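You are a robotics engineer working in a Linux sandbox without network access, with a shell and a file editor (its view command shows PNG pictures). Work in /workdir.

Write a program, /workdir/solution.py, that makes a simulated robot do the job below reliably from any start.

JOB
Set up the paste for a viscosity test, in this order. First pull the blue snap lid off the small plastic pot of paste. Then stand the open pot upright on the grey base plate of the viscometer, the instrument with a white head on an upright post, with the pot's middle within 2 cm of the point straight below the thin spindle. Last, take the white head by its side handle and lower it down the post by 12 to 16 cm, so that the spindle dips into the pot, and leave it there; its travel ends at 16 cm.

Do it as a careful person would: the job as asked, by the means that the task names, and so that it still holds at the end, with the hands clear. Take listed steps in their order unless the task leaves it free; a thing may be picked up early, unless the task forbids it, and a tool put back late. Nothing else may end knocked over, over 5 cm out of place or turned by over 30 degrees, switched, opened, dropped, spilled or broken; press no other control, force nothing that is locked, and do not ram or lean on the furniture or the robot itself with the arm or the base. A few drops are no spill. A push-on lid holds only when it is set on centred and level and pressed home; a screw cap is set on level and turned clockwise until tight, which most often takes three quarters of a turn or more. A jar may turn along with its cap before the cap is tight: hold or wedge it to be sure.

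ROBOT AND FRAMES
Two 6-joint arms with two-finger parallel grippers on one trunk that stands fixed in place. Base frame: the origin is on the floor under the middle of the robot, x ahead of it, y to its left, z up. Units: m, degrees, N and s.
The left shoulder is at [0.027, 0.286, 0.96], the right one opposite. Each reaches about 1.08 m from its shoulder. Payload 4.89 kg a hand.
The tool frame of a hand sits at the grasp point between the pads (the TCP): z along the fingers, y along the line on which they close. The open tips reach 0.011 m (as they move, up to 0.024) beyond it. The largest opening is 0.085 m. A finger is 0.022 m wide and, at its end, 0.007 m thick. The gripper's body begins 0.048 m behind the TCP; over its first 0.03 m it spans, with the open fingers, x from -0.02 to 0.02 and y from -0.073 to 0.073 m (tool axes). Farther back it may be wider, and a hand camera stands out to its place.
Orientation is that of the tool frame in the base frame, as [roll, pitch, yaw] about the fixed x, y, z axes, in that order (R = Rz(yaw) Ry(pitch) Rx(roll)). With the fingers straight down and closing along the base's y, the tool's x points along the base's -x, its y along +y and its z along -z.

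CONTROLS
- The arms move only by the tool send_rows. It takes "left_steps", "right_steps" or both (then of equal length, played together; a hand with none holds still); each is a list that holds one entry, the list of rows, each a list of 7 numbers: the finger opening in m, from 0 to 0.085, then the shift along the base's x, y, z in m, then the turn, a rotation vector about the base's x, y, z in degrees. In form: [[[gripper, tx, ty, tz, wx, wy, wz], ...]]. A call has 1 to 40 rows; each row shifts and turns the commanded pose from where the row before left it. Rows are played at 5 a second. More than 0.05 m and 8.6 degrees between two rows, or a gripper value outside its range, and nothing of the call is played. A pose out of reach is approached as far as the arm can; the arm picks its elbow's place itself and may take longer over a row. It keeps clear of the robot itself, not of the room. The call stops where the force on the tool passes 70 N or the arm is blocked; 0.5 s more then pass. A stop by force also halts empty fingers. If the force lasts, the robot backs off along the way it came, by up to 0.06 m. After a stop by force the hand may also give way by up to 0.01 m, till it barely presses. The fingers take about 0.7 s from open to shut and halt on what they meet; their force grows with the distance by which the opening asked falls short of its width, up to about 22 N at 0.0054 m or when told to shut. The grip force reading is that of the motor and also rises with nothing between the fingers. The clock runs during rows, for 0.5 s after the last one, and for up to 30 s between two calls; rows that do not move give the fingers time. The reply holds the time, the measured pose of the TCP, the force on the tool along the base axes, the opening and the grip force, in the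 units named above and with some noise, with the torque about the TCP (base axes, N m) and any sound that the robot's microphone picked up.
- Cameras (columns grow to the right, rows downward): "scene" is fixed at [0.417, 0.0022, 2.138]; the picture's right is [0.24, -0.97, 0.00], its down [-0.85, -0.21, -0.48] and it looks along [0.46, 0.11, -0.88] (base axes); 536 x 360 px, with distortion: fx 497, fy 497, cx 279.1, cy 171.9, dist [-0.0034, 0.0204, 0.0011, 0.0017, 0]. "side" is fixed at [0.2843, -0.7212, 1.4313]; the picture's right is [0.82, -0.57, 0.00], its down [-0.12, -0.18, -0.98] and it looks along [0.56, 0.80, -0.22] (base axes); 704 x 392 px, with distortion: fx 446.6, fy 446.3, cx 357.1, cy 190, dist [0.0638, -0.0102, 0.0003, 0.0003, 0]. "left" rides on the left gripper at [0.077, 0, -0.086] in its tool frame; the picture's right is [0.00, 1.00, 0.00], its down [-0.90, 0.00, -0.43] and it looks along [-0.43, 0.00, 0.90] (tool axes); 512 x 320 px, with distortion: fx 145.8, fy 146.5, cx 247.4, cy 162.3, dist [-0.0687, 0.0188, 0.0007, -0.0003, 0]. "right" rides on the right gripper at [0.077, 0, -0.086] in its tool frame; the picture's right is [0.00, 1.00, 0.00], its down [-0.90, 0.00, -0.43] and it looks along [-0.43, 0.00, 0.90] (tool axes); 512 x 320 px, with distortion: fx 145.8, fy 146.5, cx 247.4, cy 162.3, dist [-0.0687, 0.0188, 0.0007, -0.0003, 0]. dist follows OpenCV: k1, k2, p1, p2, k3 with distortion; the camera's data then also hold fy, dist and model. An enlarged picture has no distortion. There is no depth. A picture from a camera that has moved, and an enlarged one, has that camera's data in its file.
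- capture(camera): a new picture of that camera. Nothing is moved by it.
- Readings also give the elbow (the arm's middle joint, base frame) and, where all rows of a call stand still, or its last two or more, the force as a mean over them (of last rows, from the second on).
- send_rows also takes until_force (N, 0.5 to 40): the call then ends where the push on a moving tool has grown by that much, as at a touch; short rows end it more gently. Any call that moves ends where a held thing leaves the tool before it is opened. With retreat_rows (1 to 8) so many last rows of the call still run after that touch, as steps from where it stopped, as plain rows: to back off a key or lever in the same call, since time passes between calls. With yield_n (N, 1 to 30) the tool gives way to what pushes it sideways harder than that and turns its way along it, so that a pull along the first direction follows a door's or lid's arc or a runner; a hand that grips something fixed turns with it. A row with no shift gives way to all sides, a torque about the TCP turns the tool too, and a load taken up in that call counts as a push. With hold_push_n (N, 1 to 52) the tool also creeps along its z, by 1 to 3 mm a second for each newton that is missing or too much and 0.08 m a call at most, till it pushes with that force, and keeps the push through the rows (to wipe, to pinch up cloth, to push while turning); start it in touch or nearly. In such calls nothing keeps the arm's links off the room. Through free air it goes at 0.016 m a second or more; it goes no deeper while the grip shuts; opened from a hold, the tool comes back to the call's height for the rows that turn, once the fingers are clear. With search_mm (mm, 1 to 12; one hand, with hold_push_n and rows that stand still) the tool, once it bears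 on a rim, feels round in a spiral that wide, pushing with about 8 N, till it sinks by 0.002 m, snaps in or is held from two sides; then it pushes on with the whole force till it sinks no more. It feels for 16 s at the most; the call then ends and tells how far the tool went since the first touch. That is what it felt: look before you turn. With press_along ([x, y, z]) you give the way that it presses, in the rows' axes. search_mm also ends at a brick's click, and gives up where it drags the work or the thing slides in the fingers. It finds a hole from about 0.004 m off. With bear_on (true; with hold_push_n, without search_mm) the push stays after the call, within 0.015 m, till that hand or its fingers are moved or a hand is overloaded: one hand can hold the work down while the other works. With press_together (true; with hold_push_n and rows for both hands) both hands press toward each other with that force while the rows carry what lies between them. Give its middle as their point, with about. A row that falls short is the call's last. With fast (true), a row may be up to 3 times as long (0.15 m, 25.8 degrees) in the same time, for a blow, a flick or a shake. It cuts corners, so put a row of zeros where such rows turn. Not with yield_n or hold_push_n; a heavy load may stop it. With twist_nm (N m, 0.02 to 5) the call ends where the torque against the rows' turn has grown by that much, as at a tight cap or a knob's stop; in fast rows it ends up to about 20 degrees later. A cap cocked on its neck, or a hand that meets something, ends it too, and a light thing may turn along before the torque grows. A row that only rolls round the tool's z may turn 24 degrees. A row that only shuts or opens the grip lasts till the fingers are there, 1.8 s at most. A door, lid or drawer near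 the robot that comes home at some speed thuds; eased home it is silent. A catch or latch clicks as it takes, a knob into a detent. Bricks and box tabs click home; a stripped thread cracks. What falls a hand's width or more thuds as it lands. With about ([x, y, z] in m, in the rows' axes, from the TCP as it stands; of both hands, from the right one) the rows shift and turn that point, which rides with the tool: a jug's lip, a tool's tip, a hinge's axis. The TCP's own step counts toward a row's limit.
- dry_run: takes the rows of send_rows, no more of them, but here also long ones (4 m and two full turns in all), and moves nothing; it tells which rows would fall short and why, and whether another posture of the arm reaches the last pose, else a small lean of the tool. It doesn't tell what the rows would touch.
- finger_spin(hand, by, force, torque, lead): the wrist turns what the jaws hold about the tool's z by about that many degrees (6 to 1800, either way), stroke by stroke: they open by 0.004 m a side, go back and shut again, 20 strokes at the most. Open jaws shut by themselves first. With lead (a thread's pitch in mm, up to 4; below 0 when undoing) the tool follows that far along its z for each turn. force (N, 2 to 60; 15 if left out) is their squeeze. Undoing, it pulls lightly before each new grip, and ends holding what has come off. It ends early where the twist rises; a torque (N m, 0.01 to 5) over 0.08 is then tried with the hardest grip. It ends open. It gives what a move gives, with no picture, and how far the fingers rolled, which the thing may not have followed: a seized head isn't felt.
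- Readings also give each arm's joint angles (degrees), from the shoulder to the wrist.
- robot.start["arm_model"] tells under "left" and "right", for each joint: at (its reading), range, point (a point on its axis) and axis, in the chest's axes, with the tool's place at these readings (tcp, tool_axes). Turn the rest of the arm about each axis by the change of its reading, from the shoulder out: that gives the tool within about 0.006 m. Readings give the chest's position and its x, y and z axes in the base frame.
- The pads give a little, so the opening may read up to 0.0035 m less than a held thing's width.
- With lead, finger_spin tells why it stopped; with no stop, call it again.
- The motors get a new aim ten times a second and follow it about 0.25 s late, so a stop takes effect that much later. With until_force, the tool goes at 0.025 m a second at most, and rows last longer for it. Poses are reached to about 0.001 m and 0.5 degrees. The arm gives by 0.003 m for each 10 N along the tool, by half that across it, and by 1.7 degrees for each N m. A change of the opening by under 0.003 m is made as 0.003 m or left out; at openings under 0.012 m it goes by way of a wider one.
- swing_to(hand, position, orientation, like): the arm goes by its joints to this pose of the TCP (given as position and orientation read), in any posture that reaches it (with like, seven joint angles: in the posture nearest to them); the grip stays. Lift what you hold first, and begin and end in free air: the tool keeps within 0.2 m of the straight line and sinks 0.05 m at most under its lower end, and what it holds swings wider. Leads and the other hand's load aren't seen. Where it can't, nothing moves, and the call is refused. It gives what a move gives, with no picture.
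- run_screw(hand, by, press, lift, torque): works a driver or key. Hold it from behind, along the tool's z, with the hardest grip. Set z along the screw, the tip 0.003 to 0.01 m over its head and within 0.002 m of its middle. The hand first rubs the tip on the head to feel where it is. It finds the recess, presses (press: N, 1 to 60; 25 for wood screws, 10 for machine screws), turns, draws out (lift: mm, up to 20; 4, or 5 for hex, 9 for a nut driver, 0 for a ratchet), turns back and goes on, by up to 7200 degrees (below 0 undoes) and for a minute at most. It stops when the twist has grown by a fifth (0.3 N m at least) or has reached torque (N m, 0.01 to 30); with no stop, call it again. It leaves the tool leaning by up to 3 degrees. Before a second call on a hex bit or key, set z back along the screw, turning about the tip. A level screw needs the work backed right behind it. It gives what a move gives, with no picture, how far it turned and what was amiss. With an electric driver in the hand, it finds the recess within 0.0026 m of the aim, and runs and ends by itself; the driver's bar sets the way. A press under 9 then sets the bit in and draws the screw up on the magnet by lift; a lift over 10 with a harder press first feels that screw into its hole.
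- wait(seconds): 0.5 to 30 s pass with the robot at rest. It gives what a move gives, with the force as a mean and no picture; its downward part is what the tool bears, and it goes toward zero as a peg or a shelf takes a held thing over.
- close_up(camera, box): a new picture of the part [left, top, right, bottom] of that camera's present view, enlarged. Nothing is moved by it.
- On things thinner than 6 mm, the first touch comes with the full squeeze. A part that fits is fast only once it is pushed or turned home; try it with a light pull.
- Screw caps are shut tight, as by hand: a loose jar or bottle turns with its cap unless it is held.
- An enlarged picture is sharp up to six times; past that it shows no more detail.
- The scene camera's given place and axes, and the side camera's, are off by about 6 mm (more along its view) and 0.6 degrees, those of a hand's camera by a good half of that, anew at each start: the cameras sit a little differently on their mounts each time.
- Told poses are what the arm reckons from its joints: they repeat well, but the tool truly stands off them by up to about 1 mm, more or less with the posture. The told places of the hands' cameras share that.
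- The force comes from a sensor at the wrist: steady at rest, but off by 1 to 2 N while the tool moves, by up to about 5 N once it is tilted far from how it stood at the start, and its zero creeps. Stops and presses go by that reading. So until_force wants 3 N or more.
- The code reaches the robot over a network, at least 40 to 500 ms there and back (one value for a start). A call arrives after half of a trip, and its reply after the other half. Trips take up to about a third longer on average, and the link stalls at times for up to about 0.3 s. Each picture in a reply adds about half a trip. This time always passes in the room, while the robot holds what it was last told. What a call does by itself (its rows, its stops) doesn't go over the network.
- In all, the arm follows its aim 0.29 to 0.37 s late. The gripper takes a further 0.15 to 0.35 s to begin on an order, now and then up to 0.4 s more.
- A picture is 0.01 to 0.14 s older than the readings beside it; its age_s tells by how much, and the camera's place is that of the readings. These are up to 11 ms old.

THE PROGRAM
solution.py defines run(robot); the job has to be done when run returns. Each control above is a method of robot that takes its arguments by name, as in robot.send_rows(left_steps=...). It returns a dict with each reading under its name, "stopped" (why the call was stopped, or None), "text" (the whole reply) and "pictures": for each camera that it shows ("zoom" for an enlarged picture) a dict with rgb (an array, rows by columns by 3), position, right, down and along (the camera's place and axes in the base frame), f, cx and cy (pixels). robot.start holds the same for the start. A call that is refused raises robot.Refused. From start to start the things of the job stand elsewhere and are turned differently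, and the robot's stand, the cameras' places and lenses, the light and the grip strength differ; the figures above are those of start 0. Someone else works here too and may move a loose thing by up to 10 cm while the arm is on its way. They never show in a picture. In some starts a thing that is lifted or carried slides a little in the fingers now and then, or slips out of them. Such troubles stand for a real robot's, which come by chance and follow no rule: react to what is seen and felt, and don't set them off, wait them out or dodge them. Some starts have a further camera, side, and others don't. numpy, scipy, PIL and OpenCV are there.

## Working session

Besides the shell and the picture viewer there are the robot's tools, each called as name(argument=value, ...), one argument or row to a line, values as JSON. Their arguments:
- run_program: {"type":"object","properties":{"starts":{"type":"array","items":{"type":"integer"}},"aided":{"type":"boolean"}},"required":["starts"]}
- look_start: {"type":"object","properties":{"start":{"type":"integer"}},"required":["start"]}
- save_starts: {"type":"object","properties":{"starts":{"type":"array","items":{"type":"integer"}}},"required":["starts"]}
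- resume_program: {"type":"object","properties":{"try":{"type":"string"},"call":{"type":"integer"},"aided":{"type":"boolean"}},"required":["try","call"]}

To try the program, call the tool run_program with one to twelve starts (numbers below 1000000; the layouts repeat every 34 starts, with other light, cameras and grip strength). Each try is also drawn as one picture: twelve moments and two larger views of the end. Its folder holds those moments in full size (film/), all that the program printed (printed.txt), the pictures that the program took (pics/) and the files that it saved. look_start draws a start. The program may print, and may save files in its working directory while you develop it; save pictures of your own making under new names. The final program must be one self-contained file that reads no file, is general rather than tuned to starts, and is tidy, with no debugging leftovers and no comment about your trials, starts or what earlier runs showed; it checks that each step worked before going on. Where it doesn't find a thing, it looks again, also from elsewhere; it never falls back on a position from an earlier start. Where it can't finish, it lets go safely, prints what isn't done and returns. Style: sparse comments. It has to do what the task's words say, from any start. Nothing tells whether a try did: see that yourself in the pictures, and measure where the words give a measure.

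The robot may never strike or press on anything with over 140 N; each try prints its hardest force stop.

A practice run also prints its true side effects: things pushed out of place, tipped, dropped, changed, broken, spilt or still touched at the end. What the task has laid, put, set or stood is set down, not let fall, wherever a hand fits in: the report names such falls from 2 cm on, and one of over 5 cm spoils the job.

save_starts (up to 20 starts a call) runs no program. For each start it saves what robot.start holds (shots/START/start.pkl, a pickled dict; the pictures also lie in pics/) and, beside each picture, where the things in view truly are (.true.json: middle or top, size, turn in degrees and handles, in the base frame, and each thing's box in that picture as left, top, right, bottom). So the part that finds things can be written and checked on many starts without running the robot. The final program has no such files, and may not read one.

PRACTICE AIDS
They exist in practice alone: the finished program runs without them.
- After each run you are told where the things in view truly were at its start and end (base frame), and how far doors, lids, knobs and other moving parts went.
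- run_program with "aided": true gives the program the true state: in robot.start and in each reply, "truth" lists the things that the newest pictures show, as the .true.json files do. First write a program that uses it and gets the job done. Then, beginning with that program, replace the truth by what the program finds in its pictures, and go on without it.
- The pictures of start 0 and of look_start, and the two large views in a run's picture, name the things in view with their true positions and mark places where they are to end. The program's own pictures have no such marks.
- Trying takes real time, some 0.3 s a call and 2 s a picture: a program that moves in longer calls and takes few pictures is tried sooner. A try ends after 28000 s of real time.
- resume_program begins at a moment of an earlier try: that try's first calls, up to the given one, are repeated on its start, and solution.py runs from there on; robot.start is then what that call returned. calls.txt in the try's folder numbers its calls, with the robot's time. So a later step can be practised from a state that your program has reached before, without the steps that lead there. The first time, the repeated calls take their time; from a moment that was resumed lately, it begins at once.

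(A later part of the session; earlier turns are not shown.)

View /workdir/dev/m1.png

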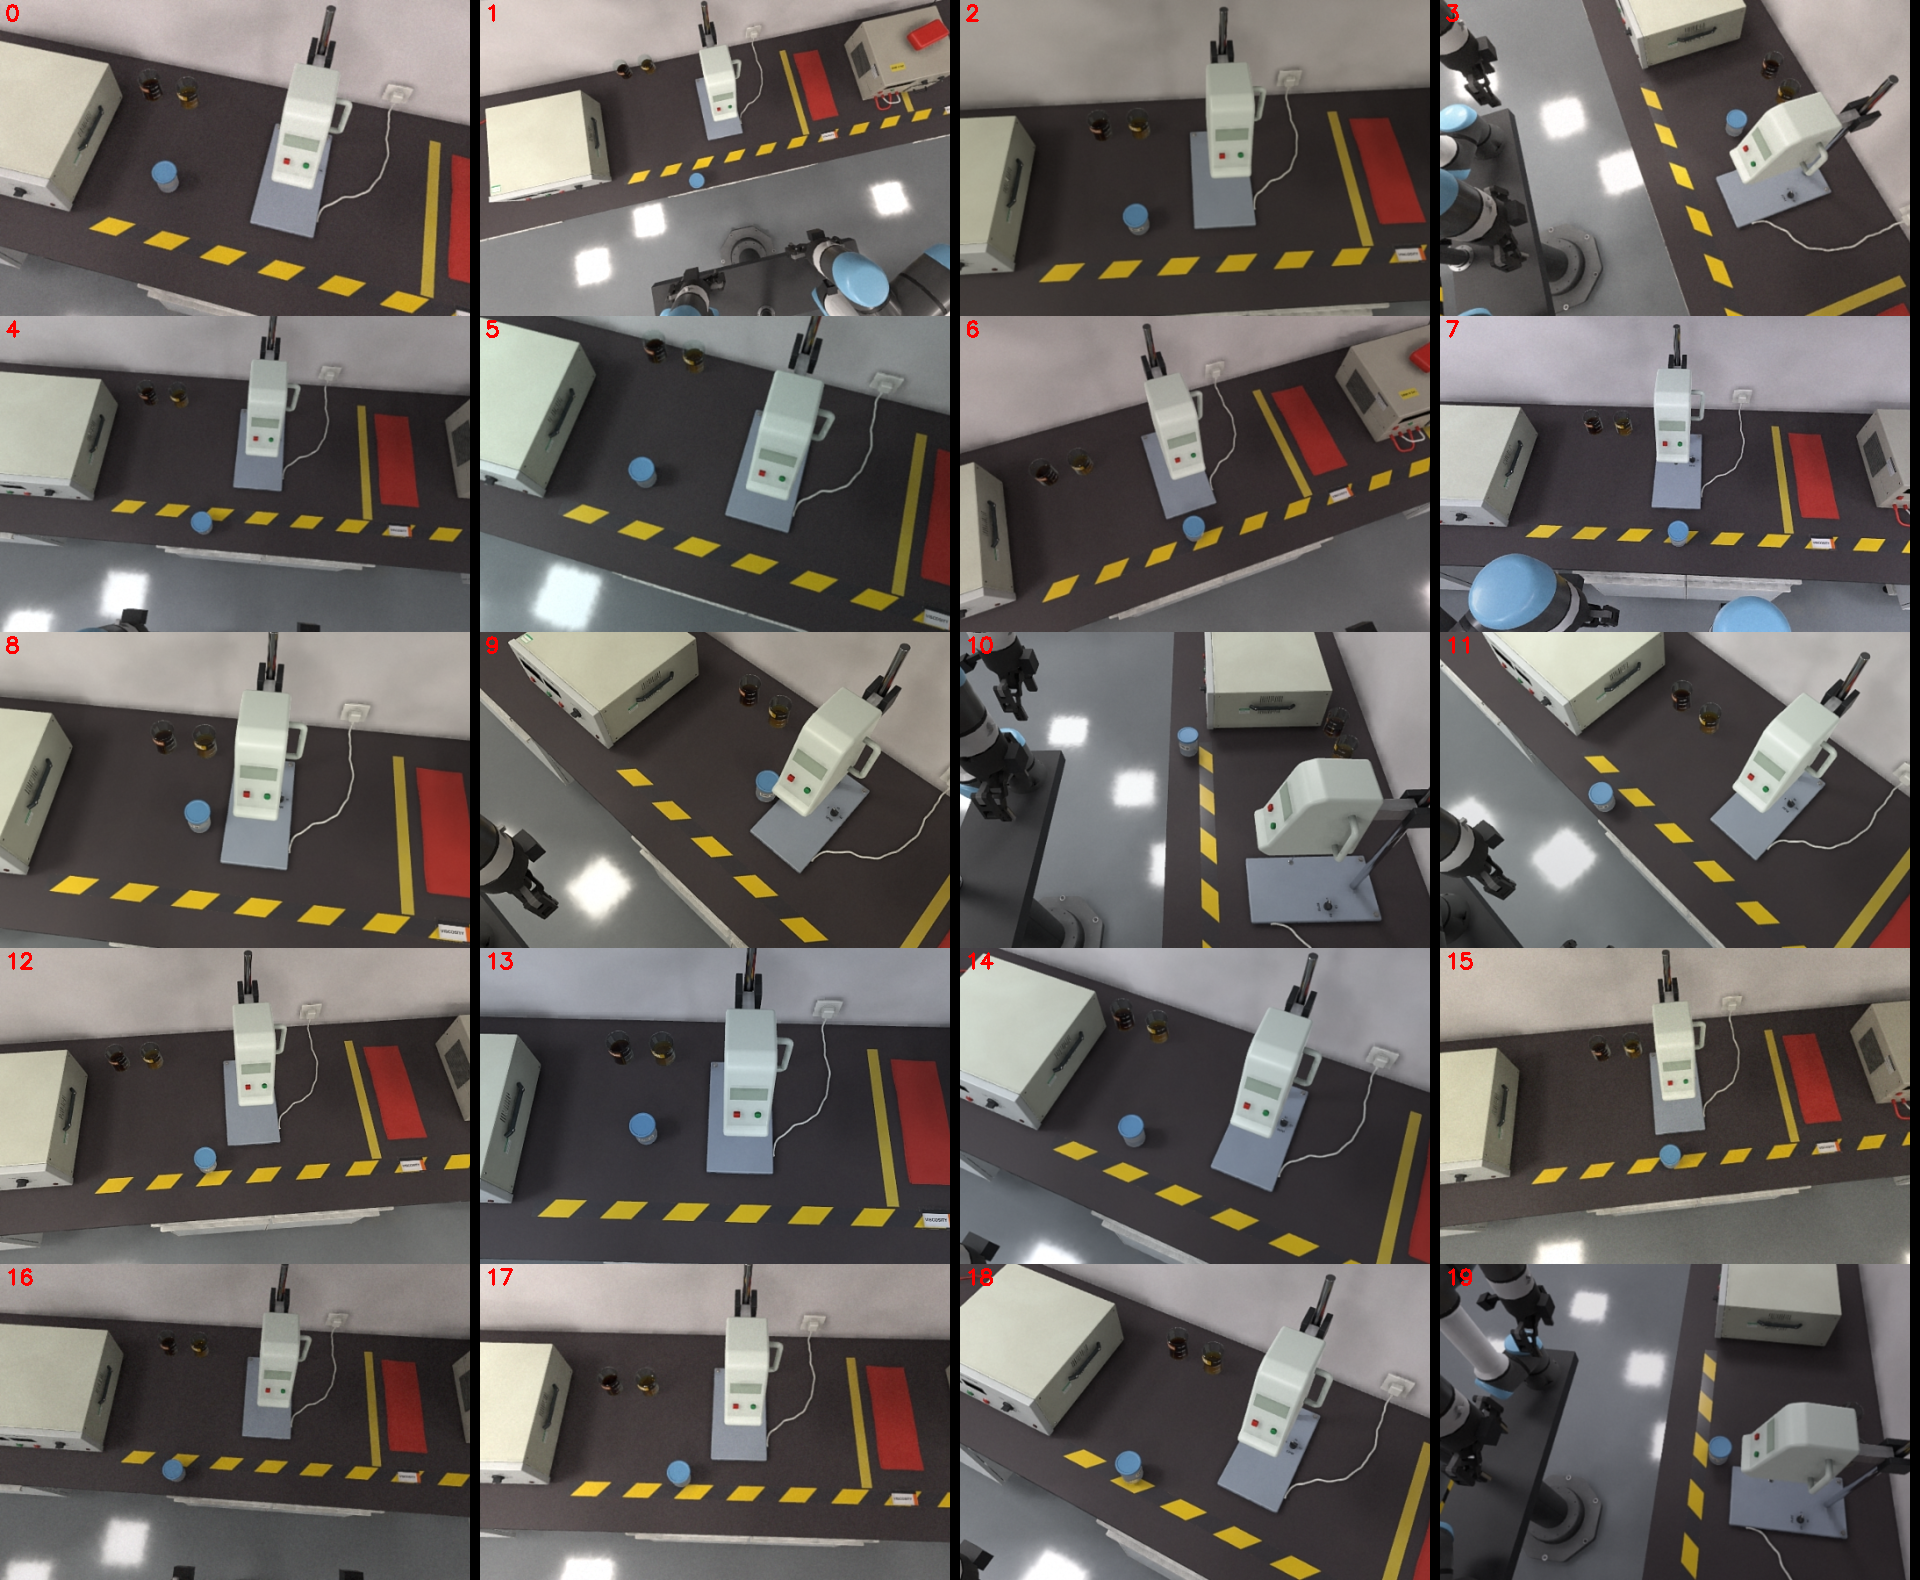

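View /workdir/dev/m2.png

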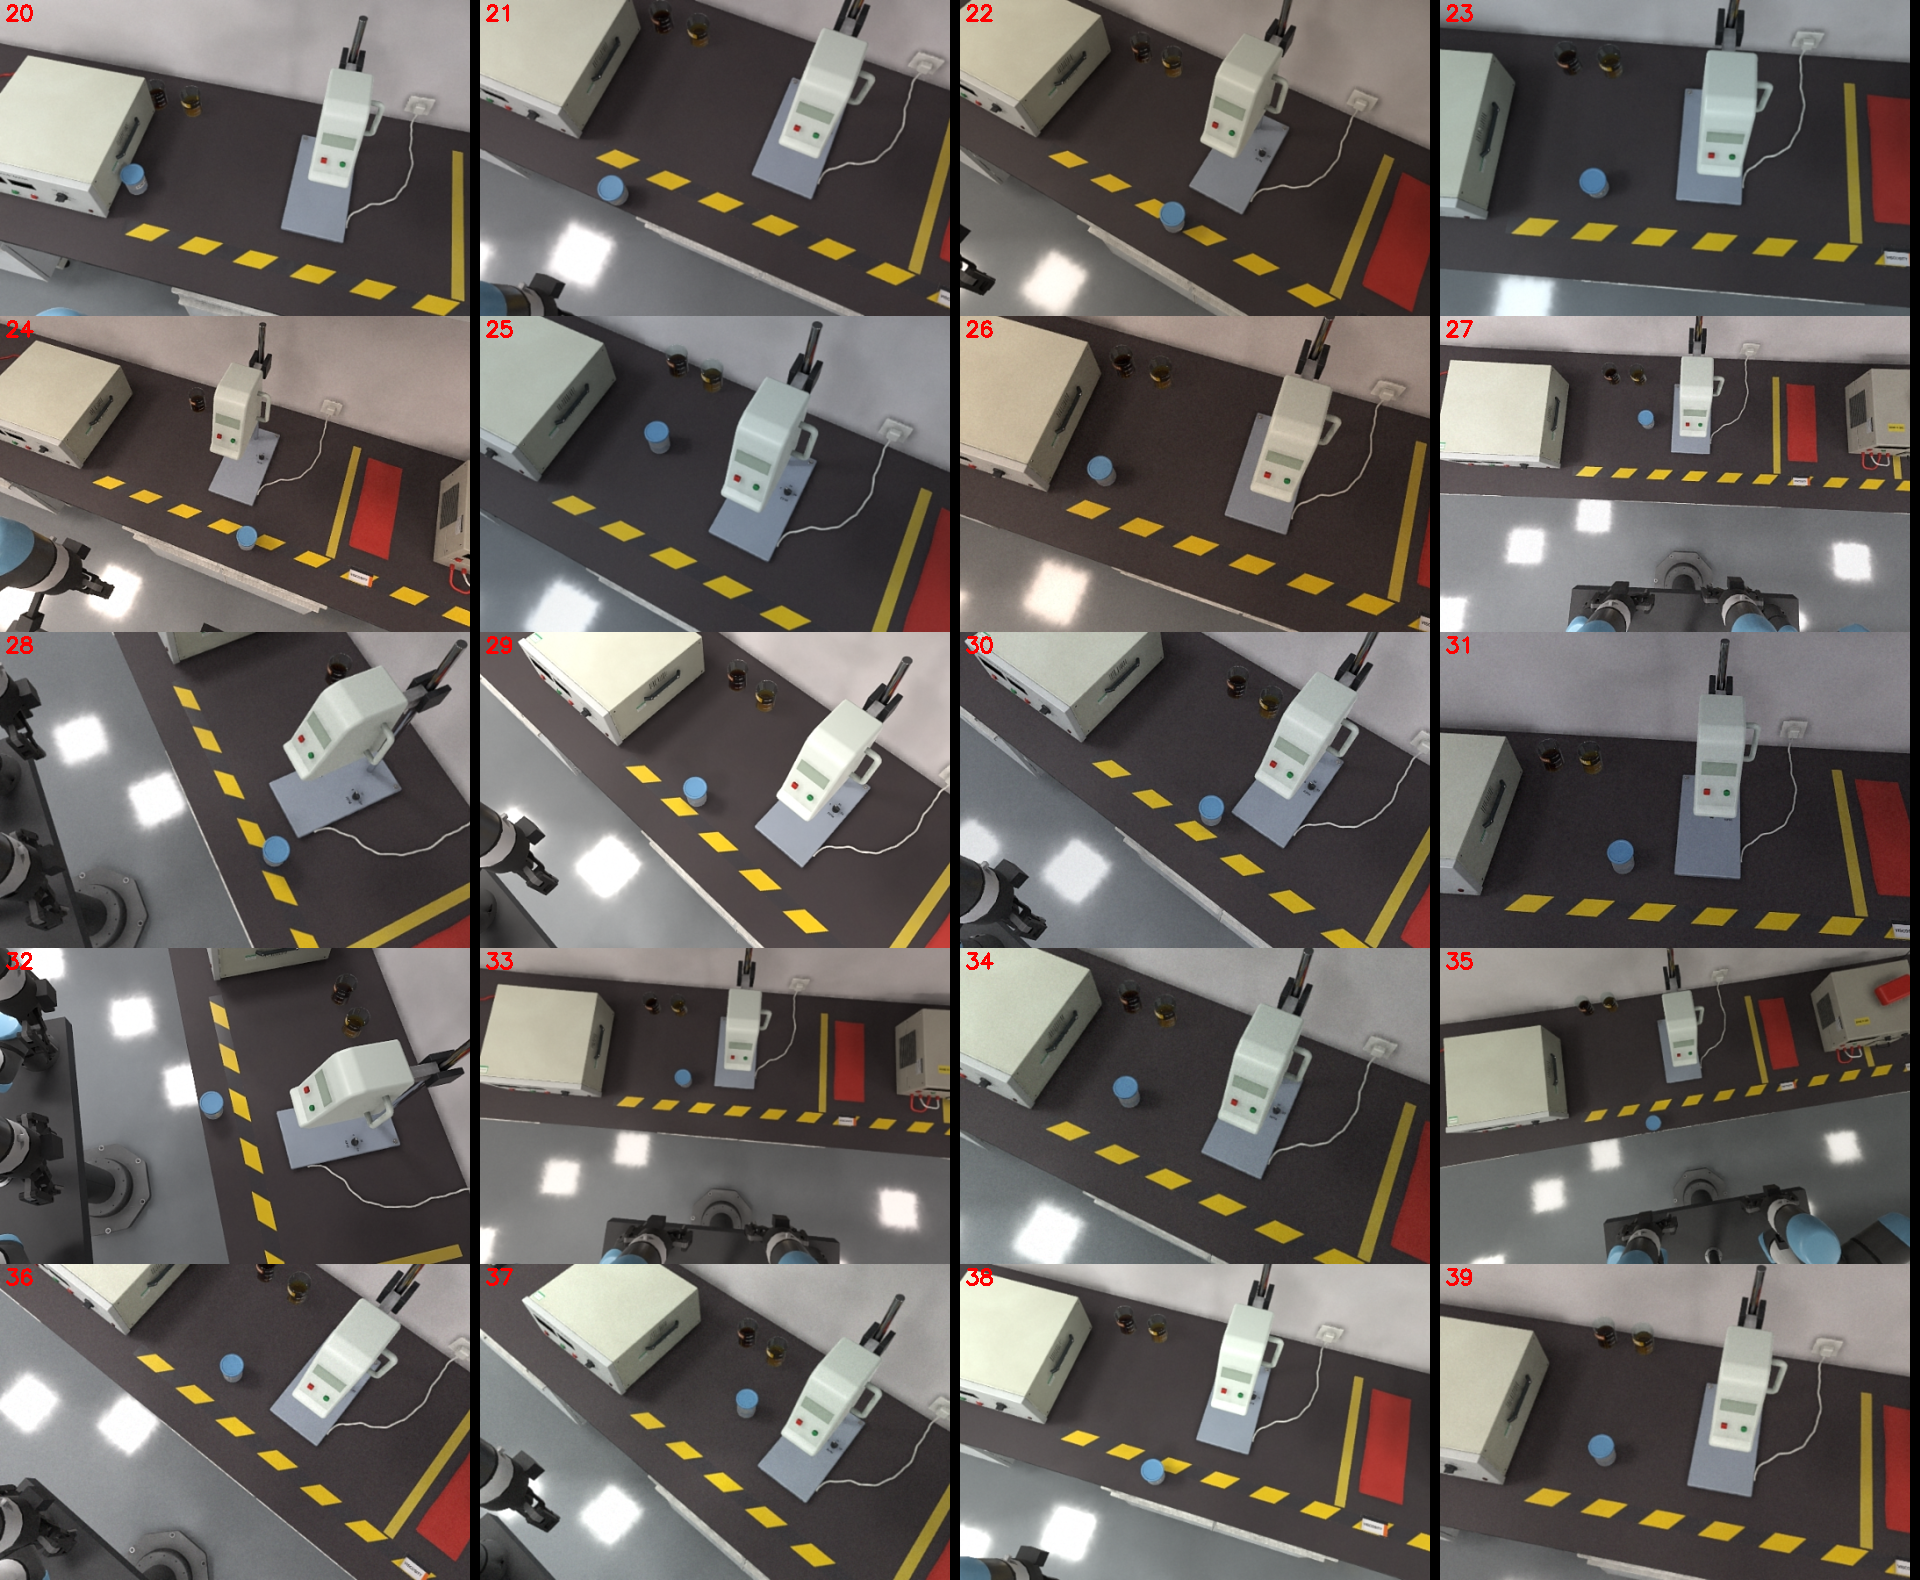

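View /workdir/dev/m3.png

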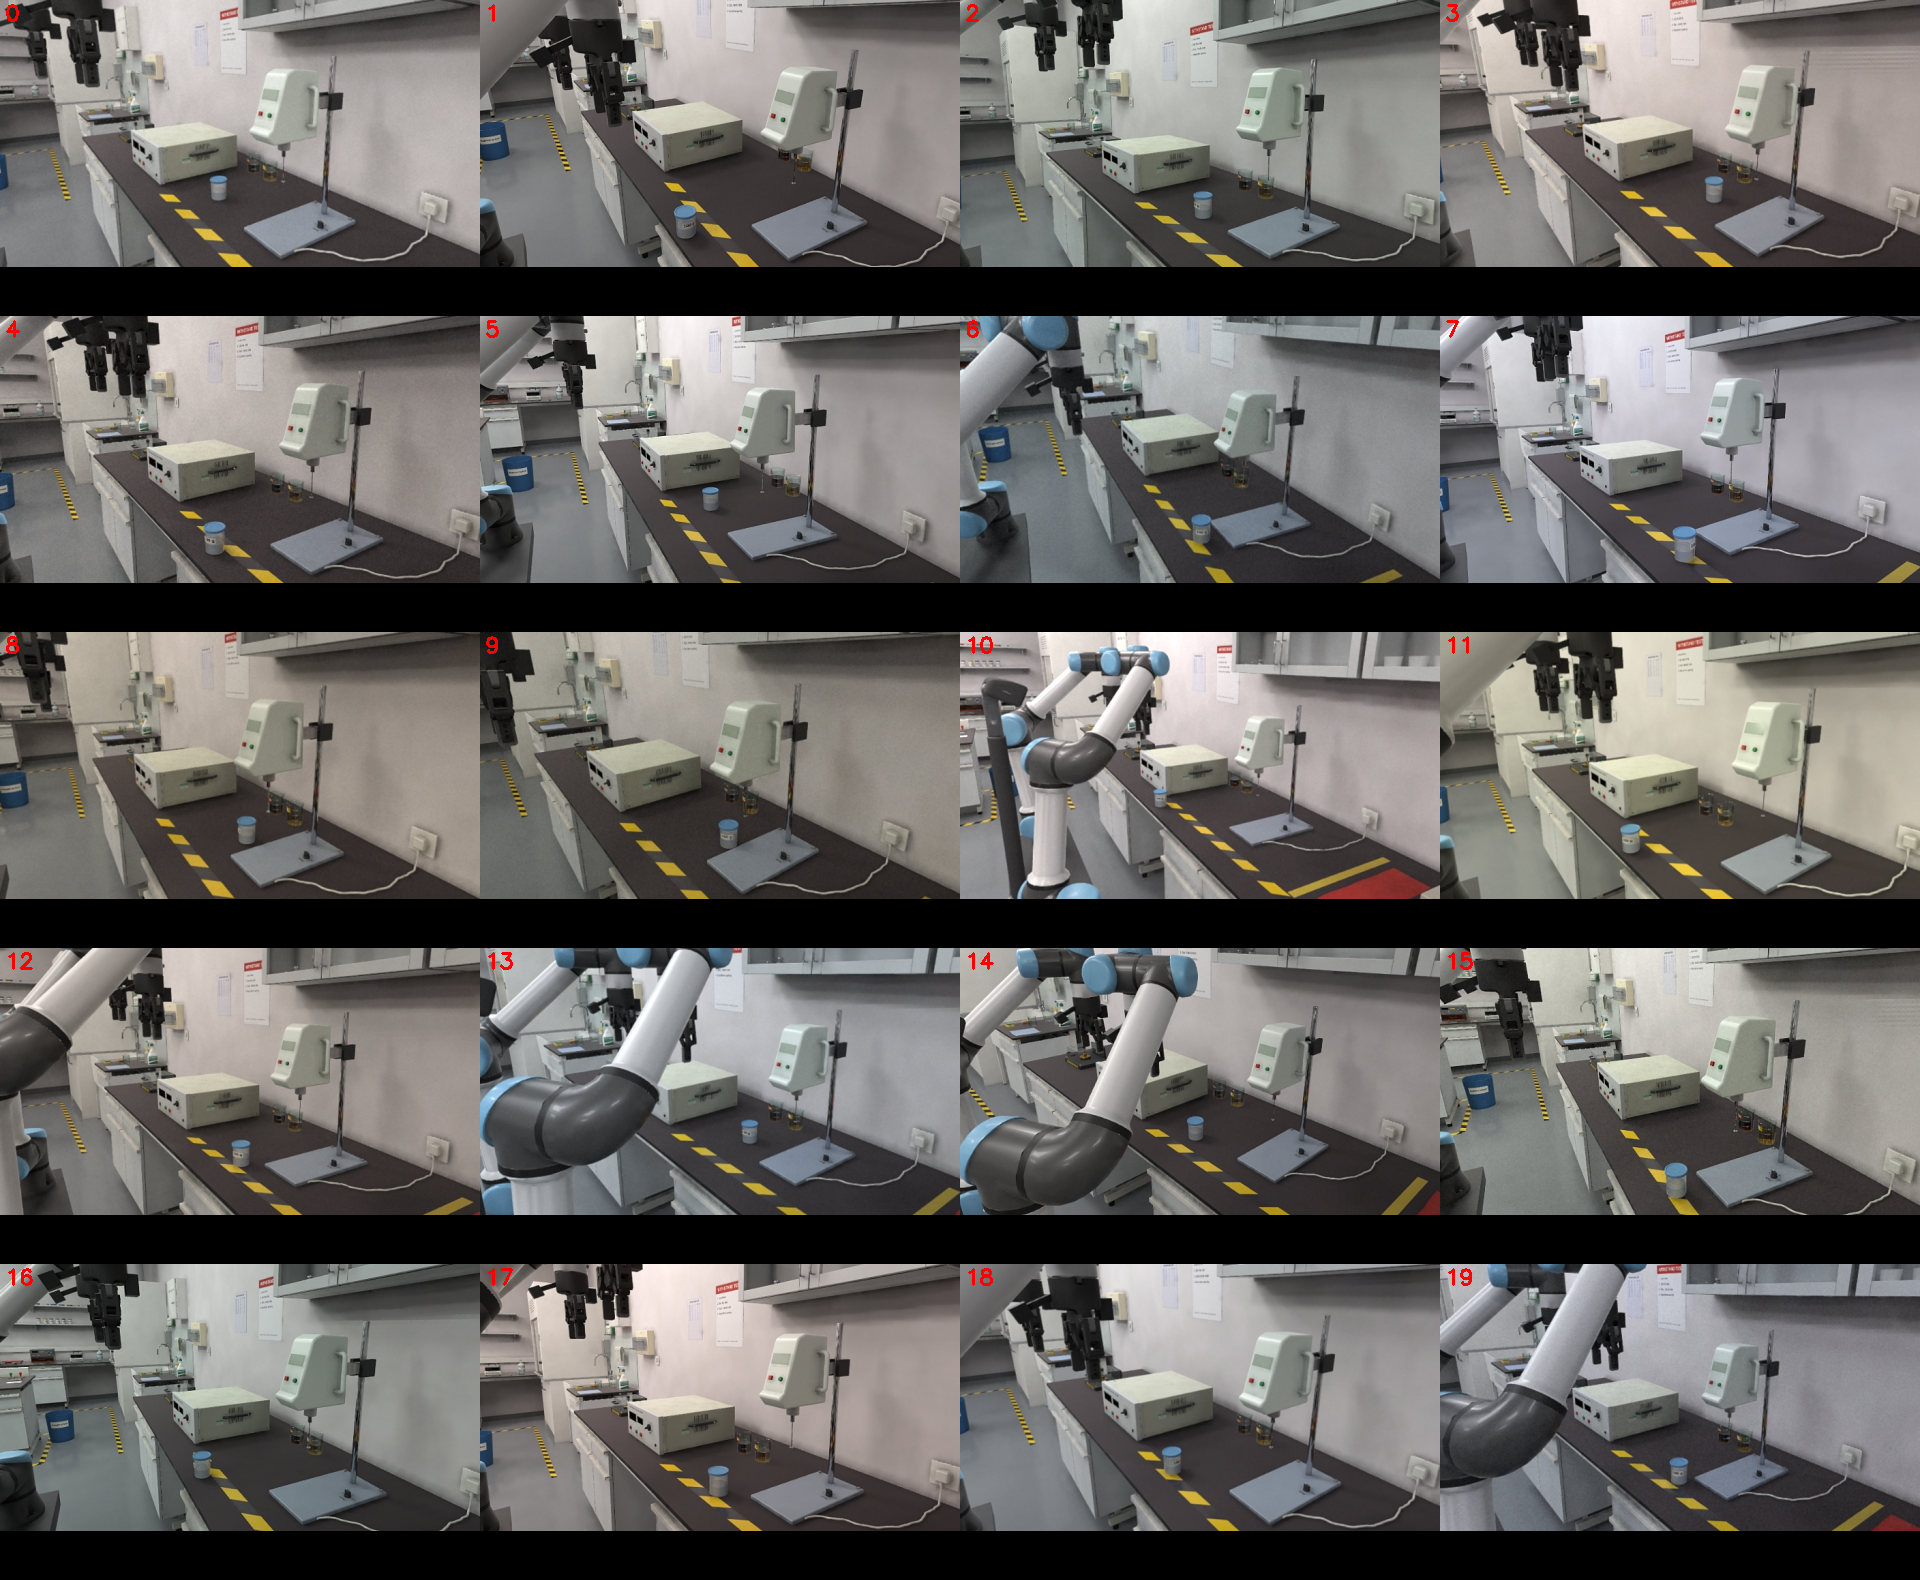

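```bash
cd /workdir; cat > solution.py <<'E'
import numpy as np, pickle
def proj(p, X):
    d=np.array(X)-p['position']; z=d@p['along']
    return p['cx']+p['f']*(d@p['right'])/z, p['cy']+p['f']*(d@p['down'])/z
def run(robot):
    s=robot.start
    print(s.keys()); print(s['truth'])
    print([a for a in dir(robot) if not a.startswith('_')])
    T={t['name']:t for t in s['truth']}
    out=[]
    for cam in ('side','scene'):
        p=s['pictures'][cam]
        for X,r in ((T['mixing cup']['centre'],30),(T['viscometer head']['centre'],80),(T['viscometer head']['handles'][0],45),(np.array(T['viscometer base']['top'])+[0,0,0.25],50),(np.array(T['viscometer base']['top'])+[0.03,0,0.0],70)):
            u,v=proj(p,X)
            H,W=p['rgb'].shape[:2]
            box=[int(max(0,u-r*1.3)),int(max(0,v-r)),int(min(W,u+r*1.3)),int(min(H,v+r))]
            rr=robot.close_up(camera=cam,box=box)
            z=rr['pictures']['zoom']
            print(cam,box,{k:(v if k!='rgb' else v.shape) for k,v in z.items()}, rr.get('time_s'))
            out.append(z)
    print(rr['text']); print(rr.keys())
    r=robot.capture(camera='left'); print(r['text'], r.keys())
    r=robot.send_rows(left_steps=[[[0.085,0.01,0,0,0,0,0]]*3]); print(r['text'], r.keys(), r['pictures'].keys())
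    r=robot.dry_run(left_steps=[[[0.085,0.9,0,0,0,0,0]]]); print(r)
    r=robot.wait(seconds=0.5); print(r)
    pickle.dump(out,open('zooms.pkl','wb'))
E
```

```text
(no output)
```

run_program(
  starts=[0],
  aided=true,
)

```text
start 0: the program ran to its end; ended at 6 s after 14 calls; force stops 0; side effects: none; picture: runs/003_start0/film.png
truly, at the start (base frame, m): mixing cup middle [0.923, 0.392, 0.873], turned 132.0 degrees; viscometer base top [0.95, 0.0, 0.846], turned -90.0 degrees; viscometer head middle [0.969, -0.001, 1.282], slid to 0.0 (shut 0.0, open 0.16)
truly, at the end (base frame, m): mixing cup middle [0.923, 0.392, 0.873], turned 132.0 degrees; viscometer base top [0.95, 0.0, 0.846], turned -90.0 degrees; viscometer head middle [0.969, -0.001, 1.282], slid to 0.0 (shut 0.0, open 0.16)
truly, parts that move: viscometer head slides from 0 (shut) to 160 (open) mm: 0 at the start, 0 to 0 on the way, 0 at the end
0.923, 0.392, 0.873], 'size': [0.07, 0.07, 0.085], 'yaw': 132.0, 'tilt': 0, 'foot_top_z': [0.83, 0.915]}, {'name': 'viscometer base', 'top': [0.95, 0.0, 0.846], 'size': [0.04, 0.04], 'yaw': -90.0}, {'name': 'viscometer head', 'centre': [0.969, -0.001, 1.282], 'handles': [[1.0, -0.085, 1.29]], 'moves': 'slides', 'axis': [0.0, 0.0, -1.0], 'now': 0.0, 'shut_open': [0.0, 0.16]}], 'pictures': {}}
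{'stopped': None, 'text': 'time_s: 6.2\nleft_position: [0.3507, 0.2177, 1.3991]\nleft_orientation: [-180.0, -0.1, 180.0]\nleft_force: [-0.2, -0.2, -0.3]\nleft_mean force: [-0.15, 0.0, -0.2]\nleft_wrist_torque: [0.02, -0.03, 0.01]\nleft_finger_gap: 0.0852\nleft_gripper_force: 0.0\nleft_joint angles: [12.6, -8.7, 0.0, 56.9, 48.2, 90.0, 12.6]\nleft_elbow: [-0.004, 0.427, 1.3801]\nright_position: [0.3731, -0.1066, 1.4]\nright_orientation: [180.0, 0.0, -180.0]\nright_force: [0.5, 0.1, 0.6]\nright_mean force: [0.57, 0.11, 0.62]\nright_wrist_torque: [-0.01, 0.06, 0.01]\nright_finger_gap: 0.0852\nright_gripper_force: 0.0\nright_joint angles: [27.4, 3.6, 0.0, 45.3, 48.9, 90.0, 27.4]\nright_elbow: [0.0801, -0.4019, 1.3839]\nchest position: [0.0, 0.0, 0.9599]\nchest axes: [[1.0, 0.0, 0.0], [0.0, 1.0, 0.0], [0.0, 0.0, 1.0]]', 'time_s': 6.2, 'left_position': [0.3507, 0.2177, 1.3991], 'left_orientation': [-180.0, -0.1, 180.0], 'left_force': [-0.2, -0.2, -0.3], 'left_mean force': [-0.15, 0.0, -0.2], 'left_wrist_torque': [0.02, -0.03, 0.01], 'left_finger_gap': 0.0852, 'left_gripper_force': 0.0, 'left_joint angles': [12.6, -8.7, 0.0, 56.9, 48.2, 90.0, 12.6], 'left_elbow': [-0.004, 0.427, 1.3801], 'right_position': [0.3731, -0.1066, 1.4], 'right_orientation': [180.0, 0.0, -180.0], 'right_force': [0.5, 0.1, 0.6], 'right_mean force': [0.57, 0.11, 0.62], 'right_wrist_torque': [-0.01, 0.06, 0.01], 'right_finger_gap': 0.0852, 'right_gripper_force': 0.0, 'right_joint angles': [27.4, 3.6, 0.0, 45.3, 48.9, 90.0, 27.4], 'right_elbow': [0.0801, -0.4019, 1.3839], 'chest position': [0.0, 0.0, 0.9599], 'chest axes': [[1.0, 0.0, 0.0], [0.0, 1.0, 0.0], [0.0, 0.0, 1.0]], 'truth': [{'name': 'mixing cup', 'centre': [0.923, 0.392, 0.873], 'size': [0.07, 0.07, 0.085], 'yaw': 132.0, 'tilt': 0, 'foot_top_z': [0.83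, 0.915]}, {'name': 'viscometer base', 'top': [0.95, 0.0, 0.846], 'size': [0.04, 0.04], 'yaw': -90.0}, {'name': 'viscometer head', 'centre': [0.969, -0.001, 1.282], 'handles': [[1.0, -0.085, 1.29]], 'moves': 'slides', 'axis': [0.0, 0.0, -1.0], 'now': 0.0, 'shut_open': [0.0, 0.16]}], 'pictures': {}}
```

```bash
cd /workdir; ls -R runs/003_start0; cut -c1-600 runs/003_start0/printed.txt; cat runs/003_start0/calls.txt
```

```text
runs/003_start0:
calls.txt
film
film.png
pics
printed.txt
solution.py
zooms.pkl

runs/003_start0/film:
00_0s.png
01_0s.png
02_0s.png
03_6s.png
04_6s.png
05_6s.png
06_6s.png
07_6s.png
08_6s.png
09_6s.png
10_6s.png
11_6s.png

runs/003_start0/pics:
000_left.json
000_left.png
000_right.json
000_right.png
000_scene.json
000_scene.png
000_side.json
000_side.png
001_zoom.json
001_zoom.png
002_zoom.json
002_zoom.png
003_zoom.json
003_zoom.png
004_zoom.json
004_zoom.png
005_zoom.json
005_zoom.png
006_zoom.json
006_zoom.png
007_zoom.json
007_zoom.png
008_zoom.json
008_zoom.png
009_zoom.json
009_zoom.png
010_zoom.json
010_zoom.png
011_left.json
011_left.png
dict_keys(['stopped', 'text', 'time_s', 'left_position', 'left_orientation', 'left_force', 'left_wrist_torque', 'left_finger_gap', 'left_gripper_force', 'left_joint angles', 'left_elbow', 'right_position', 'right_orientation', 'right_force', 'right_wrist_torque', 'right_finger_gap', 'right_gripper_force', 'right_joint angles', 'right_elbow', 'chest position', 'chest axes', 'truth', 'pictures', 'arm_model'])
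[{'name': 'mixing cup', 'centre': [0.923, 0.392, 0.873], 'size': [0.07, 0.07, 0.085], 'yaw': 132.0, 'tilt': 0, 'foot_top_z': [0.83, 0.915]}, {'name': 'viscometer base', 'top': [0.95, 0.0, 0.846], 'size': [0.04, 0.04], 'yaw': -90.0}, {'name': 'viscometer head', 'centre': [0.969, -0.001, 1.282], 'handles': [[1.0, -0.085, 1.29]], 'moves': 'slides', 'axis': [0.0, 0.0, -1.0], 'now': 0.0, 'shut_open': [0.0, 0.16]}]
['Refused', 'start']
side [282, 246, 360, 306] {'position': array([ 0.2843, -0.7212,  1.4313]), 'right': array([ 0.8223, -0.5691,  0.    ]), 'down': array([-0.124 , -0.1792, -0.976 ]), 'along': array([ 0.5554,  0.8025, -0.2179]), 'f': 2921.2, 'cx': 587.3, 'cy': -365.7, 'age_s': 0.03, 'rgb': (390, 704, 3)} None
side [322, 79, 530, 239] {'position': array([ 0.2843, -0.7212,  1.4313]), 'right': array([ 0.8223, -0.5691,  0.    ]), 'down': array([-0.124 , -0.1792, -0.976 ]), 'along': array([ 0.5554,  0.8025, -0.2179]), 'f': 1092.6, 'cx': 185.3, 'cy': 270.5, 'age_s': 0.039, 'rgb': (390, 704, 3)} None
side [406, 114, 523, 204] {'position': array([ 0.2843, -0.7212,  1.4313]), 'right': array([ 0.8223, -0.5691,  0.    ]), 'down': array([-0.124 , -0.1792, -0.976 ]), 'along': array([ 0.5554,  0.8025, -0.2179]), 'f': 1939.4, 'cx': -111.1, 'cy': 329.3, 'age_s': 0.048, 'rgb': (390, 704, 3)} None
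side [351, 190, 481, 290] {'position': array([ 0.2843, -0.7212,  1.4313]), 'right': array([ 0.8223, -0.5691,  0.    ]), 'down': array([-0.124 , -0.1792, -0.976 ]), 'along': array([ 0.5554,  0.8025, -0.2179]), 'f': 1748.4, 'cx': 122.6, 'cy': -0.1, 'age_s': 0.034, 'rgb': (390, 704, 3)} None
side [332, 265, 514, 392] {'position': array([ 0.2843, -0.7212,  1.4313]), 'right': array([ 0.8223, -0.5691,  0.    ]), 'down': array([-0.124 , -0.1792, -0.976 ]), 'along': array([ 0.5554,  0.8025, -0.2179]), 'f': 1392.2, 'cx': 148.7, 'cy': -231.7, 'age_s': 0.033, 'rgb': (390, 704, 3)} None
scene [147, 174, 225, 234] {'position': array([0.417 , 0.0022, 2.138 ]), 'right': array([ 0.238 , -0.9713,  0.    ]), 'down': array([-0.8532, -0.209 , -0.4779]), 'along': array([ 0.4642,  0.1137, -0.8784]), 'f': 2958.2, 'cx': 822.6, 'cy': -12.2, 'age_s': 0.029, 'rgb': (357, 536, 3)} None
scene [241, 61, 449, 221] {'position': array([0.417 , 0.0022, 2.138 ]), 'right': array([ 0.238 , -0.9713,  0.    ]), 'down': array([-0.8532, -0.209 , -0.4779]), 'along': array([ 0.4642,  0.1137, -0.8784]), 'f': 1109.3, 'cx': 121.1, 'cy': 247.6, 'age_s': 0.038, 'rgb': (357, 536, 3)} None
scene [331, 90, 448, 180] {'position': array([0.417 , 0.0022, 2.138 ]), 'right': array([ 0.238 , -0.9713,  0.    ]), 'down': array([-0.8532, -0.209 , -0.4779]), 'along': array([ 0.4642,  0.1137, -0.8784]), 'f': 1974.0, 'cx': -170.1, 'cy': 325.2, 'age_s': 0.047, 'rgb': (357, 536, 3)} None
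scene [269, 140, 399, 240] {'position': array([0.417 , 0.0022, 2.138 ]), 'right': array([ 0.238 , -0.9713,  0.    ]), 'down': array([-0.8532, -0.209 , -0.4779]), 'along': array([ 0.4642,  0.1137, -0.8784]), 'f': 1776.5, 'cx': 71.8, 'cy': 113.9, 'age_s': 0.033, 'rgb': (357, 536, 3)} None
scene [236, 150, 418, 290] {'position': array([0.417 , 0.0022, 2.138 ]), 'right': array([ 0.238 , -0.9713,  0.    ]), 'down': array([-0.8532, -0.209 , -0.4779]), 'along': array([ 0.4642,  0.1137, -0.8784]), 'f': 1268.6, 'cx': 145.9, 'cy': 56.0, 'age_s': 0.039, 'rgb': (357, 536, 3)} None
2.55 times; it has an f, cx and cy of its own
dict_keys(['stopped', 'text', '2.55 times; it has an f, cx and cy of its own', 'truth', 'pictures'])
taken dict_keys(['stopped', 'text', 'taken', 'truth', 'pictures'])
time_s: 4.8
left_position: [0.3508, 0.2177, 1.3991]
left_orientation: [-180.0, -0.1, 179.9]
left_force: [-0.4, 0.3, -0.5]
left_wrist_torque: [-0.04, -0.04, 0.01]
left_finger_gap: 0.0852
left_gripper_force: 0.0
left_joint angles: [12.6, -8.6, 0.0, 56.9, 48.1, 90.0, 12.5]
left_elbow: [-0.004, 0.427, 1.3801]
right_position: [0.373, -0.1066, 1.4]
right_orientation: [180.0, 0.0, -180.0]
right_force: [0.4, 0.1, 0.5]
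right_wrist_torque: [-0.01, 0.03, 0.0]
right_finger_gap: 0.0852
right_gripper_force: 0.0
right_joint angles: [27.4, 3.6, 0.0, 45.3, 48.9, 90.0, 27.4]
right_elbow: [0.0801, -0.4019, 1.3839]
left joints allow a turn about the tool's z of: [180.0, -160.0]
chest position: [-0.0001, 0.0, 0.9599]
chest axes: [[1.0, 0.0, 0.0001], [0.0, 1.0, 0.0], [-0.0001, 0.0, 1.0]] dict_keys(['stopped', 'text', 'time_s', 'left_position', 'left_orientation', 'left_force', 'left_wrist_torque', 'left_finger_gap', 'left_gripper_force', 'left_joint angles', 'left_elbow', 'right_position', 'right_orientation', 'right_force', 'right_wrist_torque', 'right_finger_gap', 'right_gripper_force', 'right_joint angles', 'right_elbow', "left joints allow a turn about the tool's z of", 'chest position', 'chest axes', 'truth', 'pictures']) dict_keys([])
{'stopped': None, 'text': 'left hand would fall short: row 1 (row 1: joint 3 at its end (1 is at the shoulder); short by 0.66 m and 0.0 degrees; no clear posture reaches the last pose from here)', 'left hand would fall short': 'row 1 (row 1: joint 3 at its end (1 is at the shoulder); short by 0.66 m and 0.0 degrees; no clear posture reaches the last pose from here)', 'truth': [{'name': 'mixing cup', 'centre': [0.923, 0.392, 0.873], 'size': [0.07, 0.07, 0.085], 'yaw': 132.0, 'tilt': 0, 'foot_top_z': [0.83, 0.915]}, {'name': 'viscometer base', 'top': [0.95, 0.0, 0.846], 'size': [0.04, 0.04], 'ya
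{'stopped': None, 'text': 'time_s: 6.2\nleft_position: [0.3507, 0.2177, 1.3991]\nleft_orientation: [-180.0, -0.1, 180.0]\nleft_force: [-0.2, -0.2, -0.3]\nleft_mean force: [-0.15, 0.0, -0.2]\nleft_wrist_torque: [0.02, -0.03, 0.01]\nleft_finger_gap: 0.0852\nleft_gripper_force: 0.0\nleft_joint angles: [12.6, -8.7, 0.0, 56.9, 48.2, 90.0, 12.6]\nleft_elbow: [-0.004, 0.427, 1.3801]\nright_position: [0.3731, -0.1066, 1.4]\nright_orientation: [180.0, 0.0, -180.0]\nright_force: [0.5, 0.1, 0.6]\nright_mean force: [0.57, 0.11, 0.62]\nright_wrist_torque: [-0.01, 0.06, 0.01]\nright_finger_gap: 0.0852\nrigh
1 0.1 s close_up
2 0.5 s close_up
3 0.8 s close_up
4 1.1 s close_up
5 1.4 s close_up
6 1.7 s close_up
7 2.0 s close_up
8 2.3 s close_up
9 2.6 s close_up
10 3.0 s close_up
11 3.3 s capture
12 4.8 s send_rows
13 5.0 s dry_run
14 6.2 s wait
```

```bash
cd /workdir; cat > dev/tile.py <<'E'
import sys, cv2, numpy as np
out=sys.argv[1]; cols=int(sys.argv[2]); fs=sys.argv[3:]
ims=[cv2.imread(f) for f in fs]
H=max(i.shape[0] for i in ims); W=max(i.shape[1] for i in ims)
o=[]
for f,i in zip(fs,ims):
    c=np.zeros((H,W,3),np.uint8); c[:i.shape[0],:i.shape[1]]=i
    cv2.putText(c,f.split('/')[-1][:-4],(4,14),0,0.5,(0,255,255),1); o.append(c)
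while len(o)%cols: o.append(np.zeros((H,W,3),np.uint8))
cv2.imwrite(out,np.vstack([np.hstack(o[r:r+cols]) for r in range(0,len(o),cols)]))
E
python3 dev/tile.py dev/t.png 3 runs/003_start0/pics/0*_zoom.png
```

```text
(no output)
```

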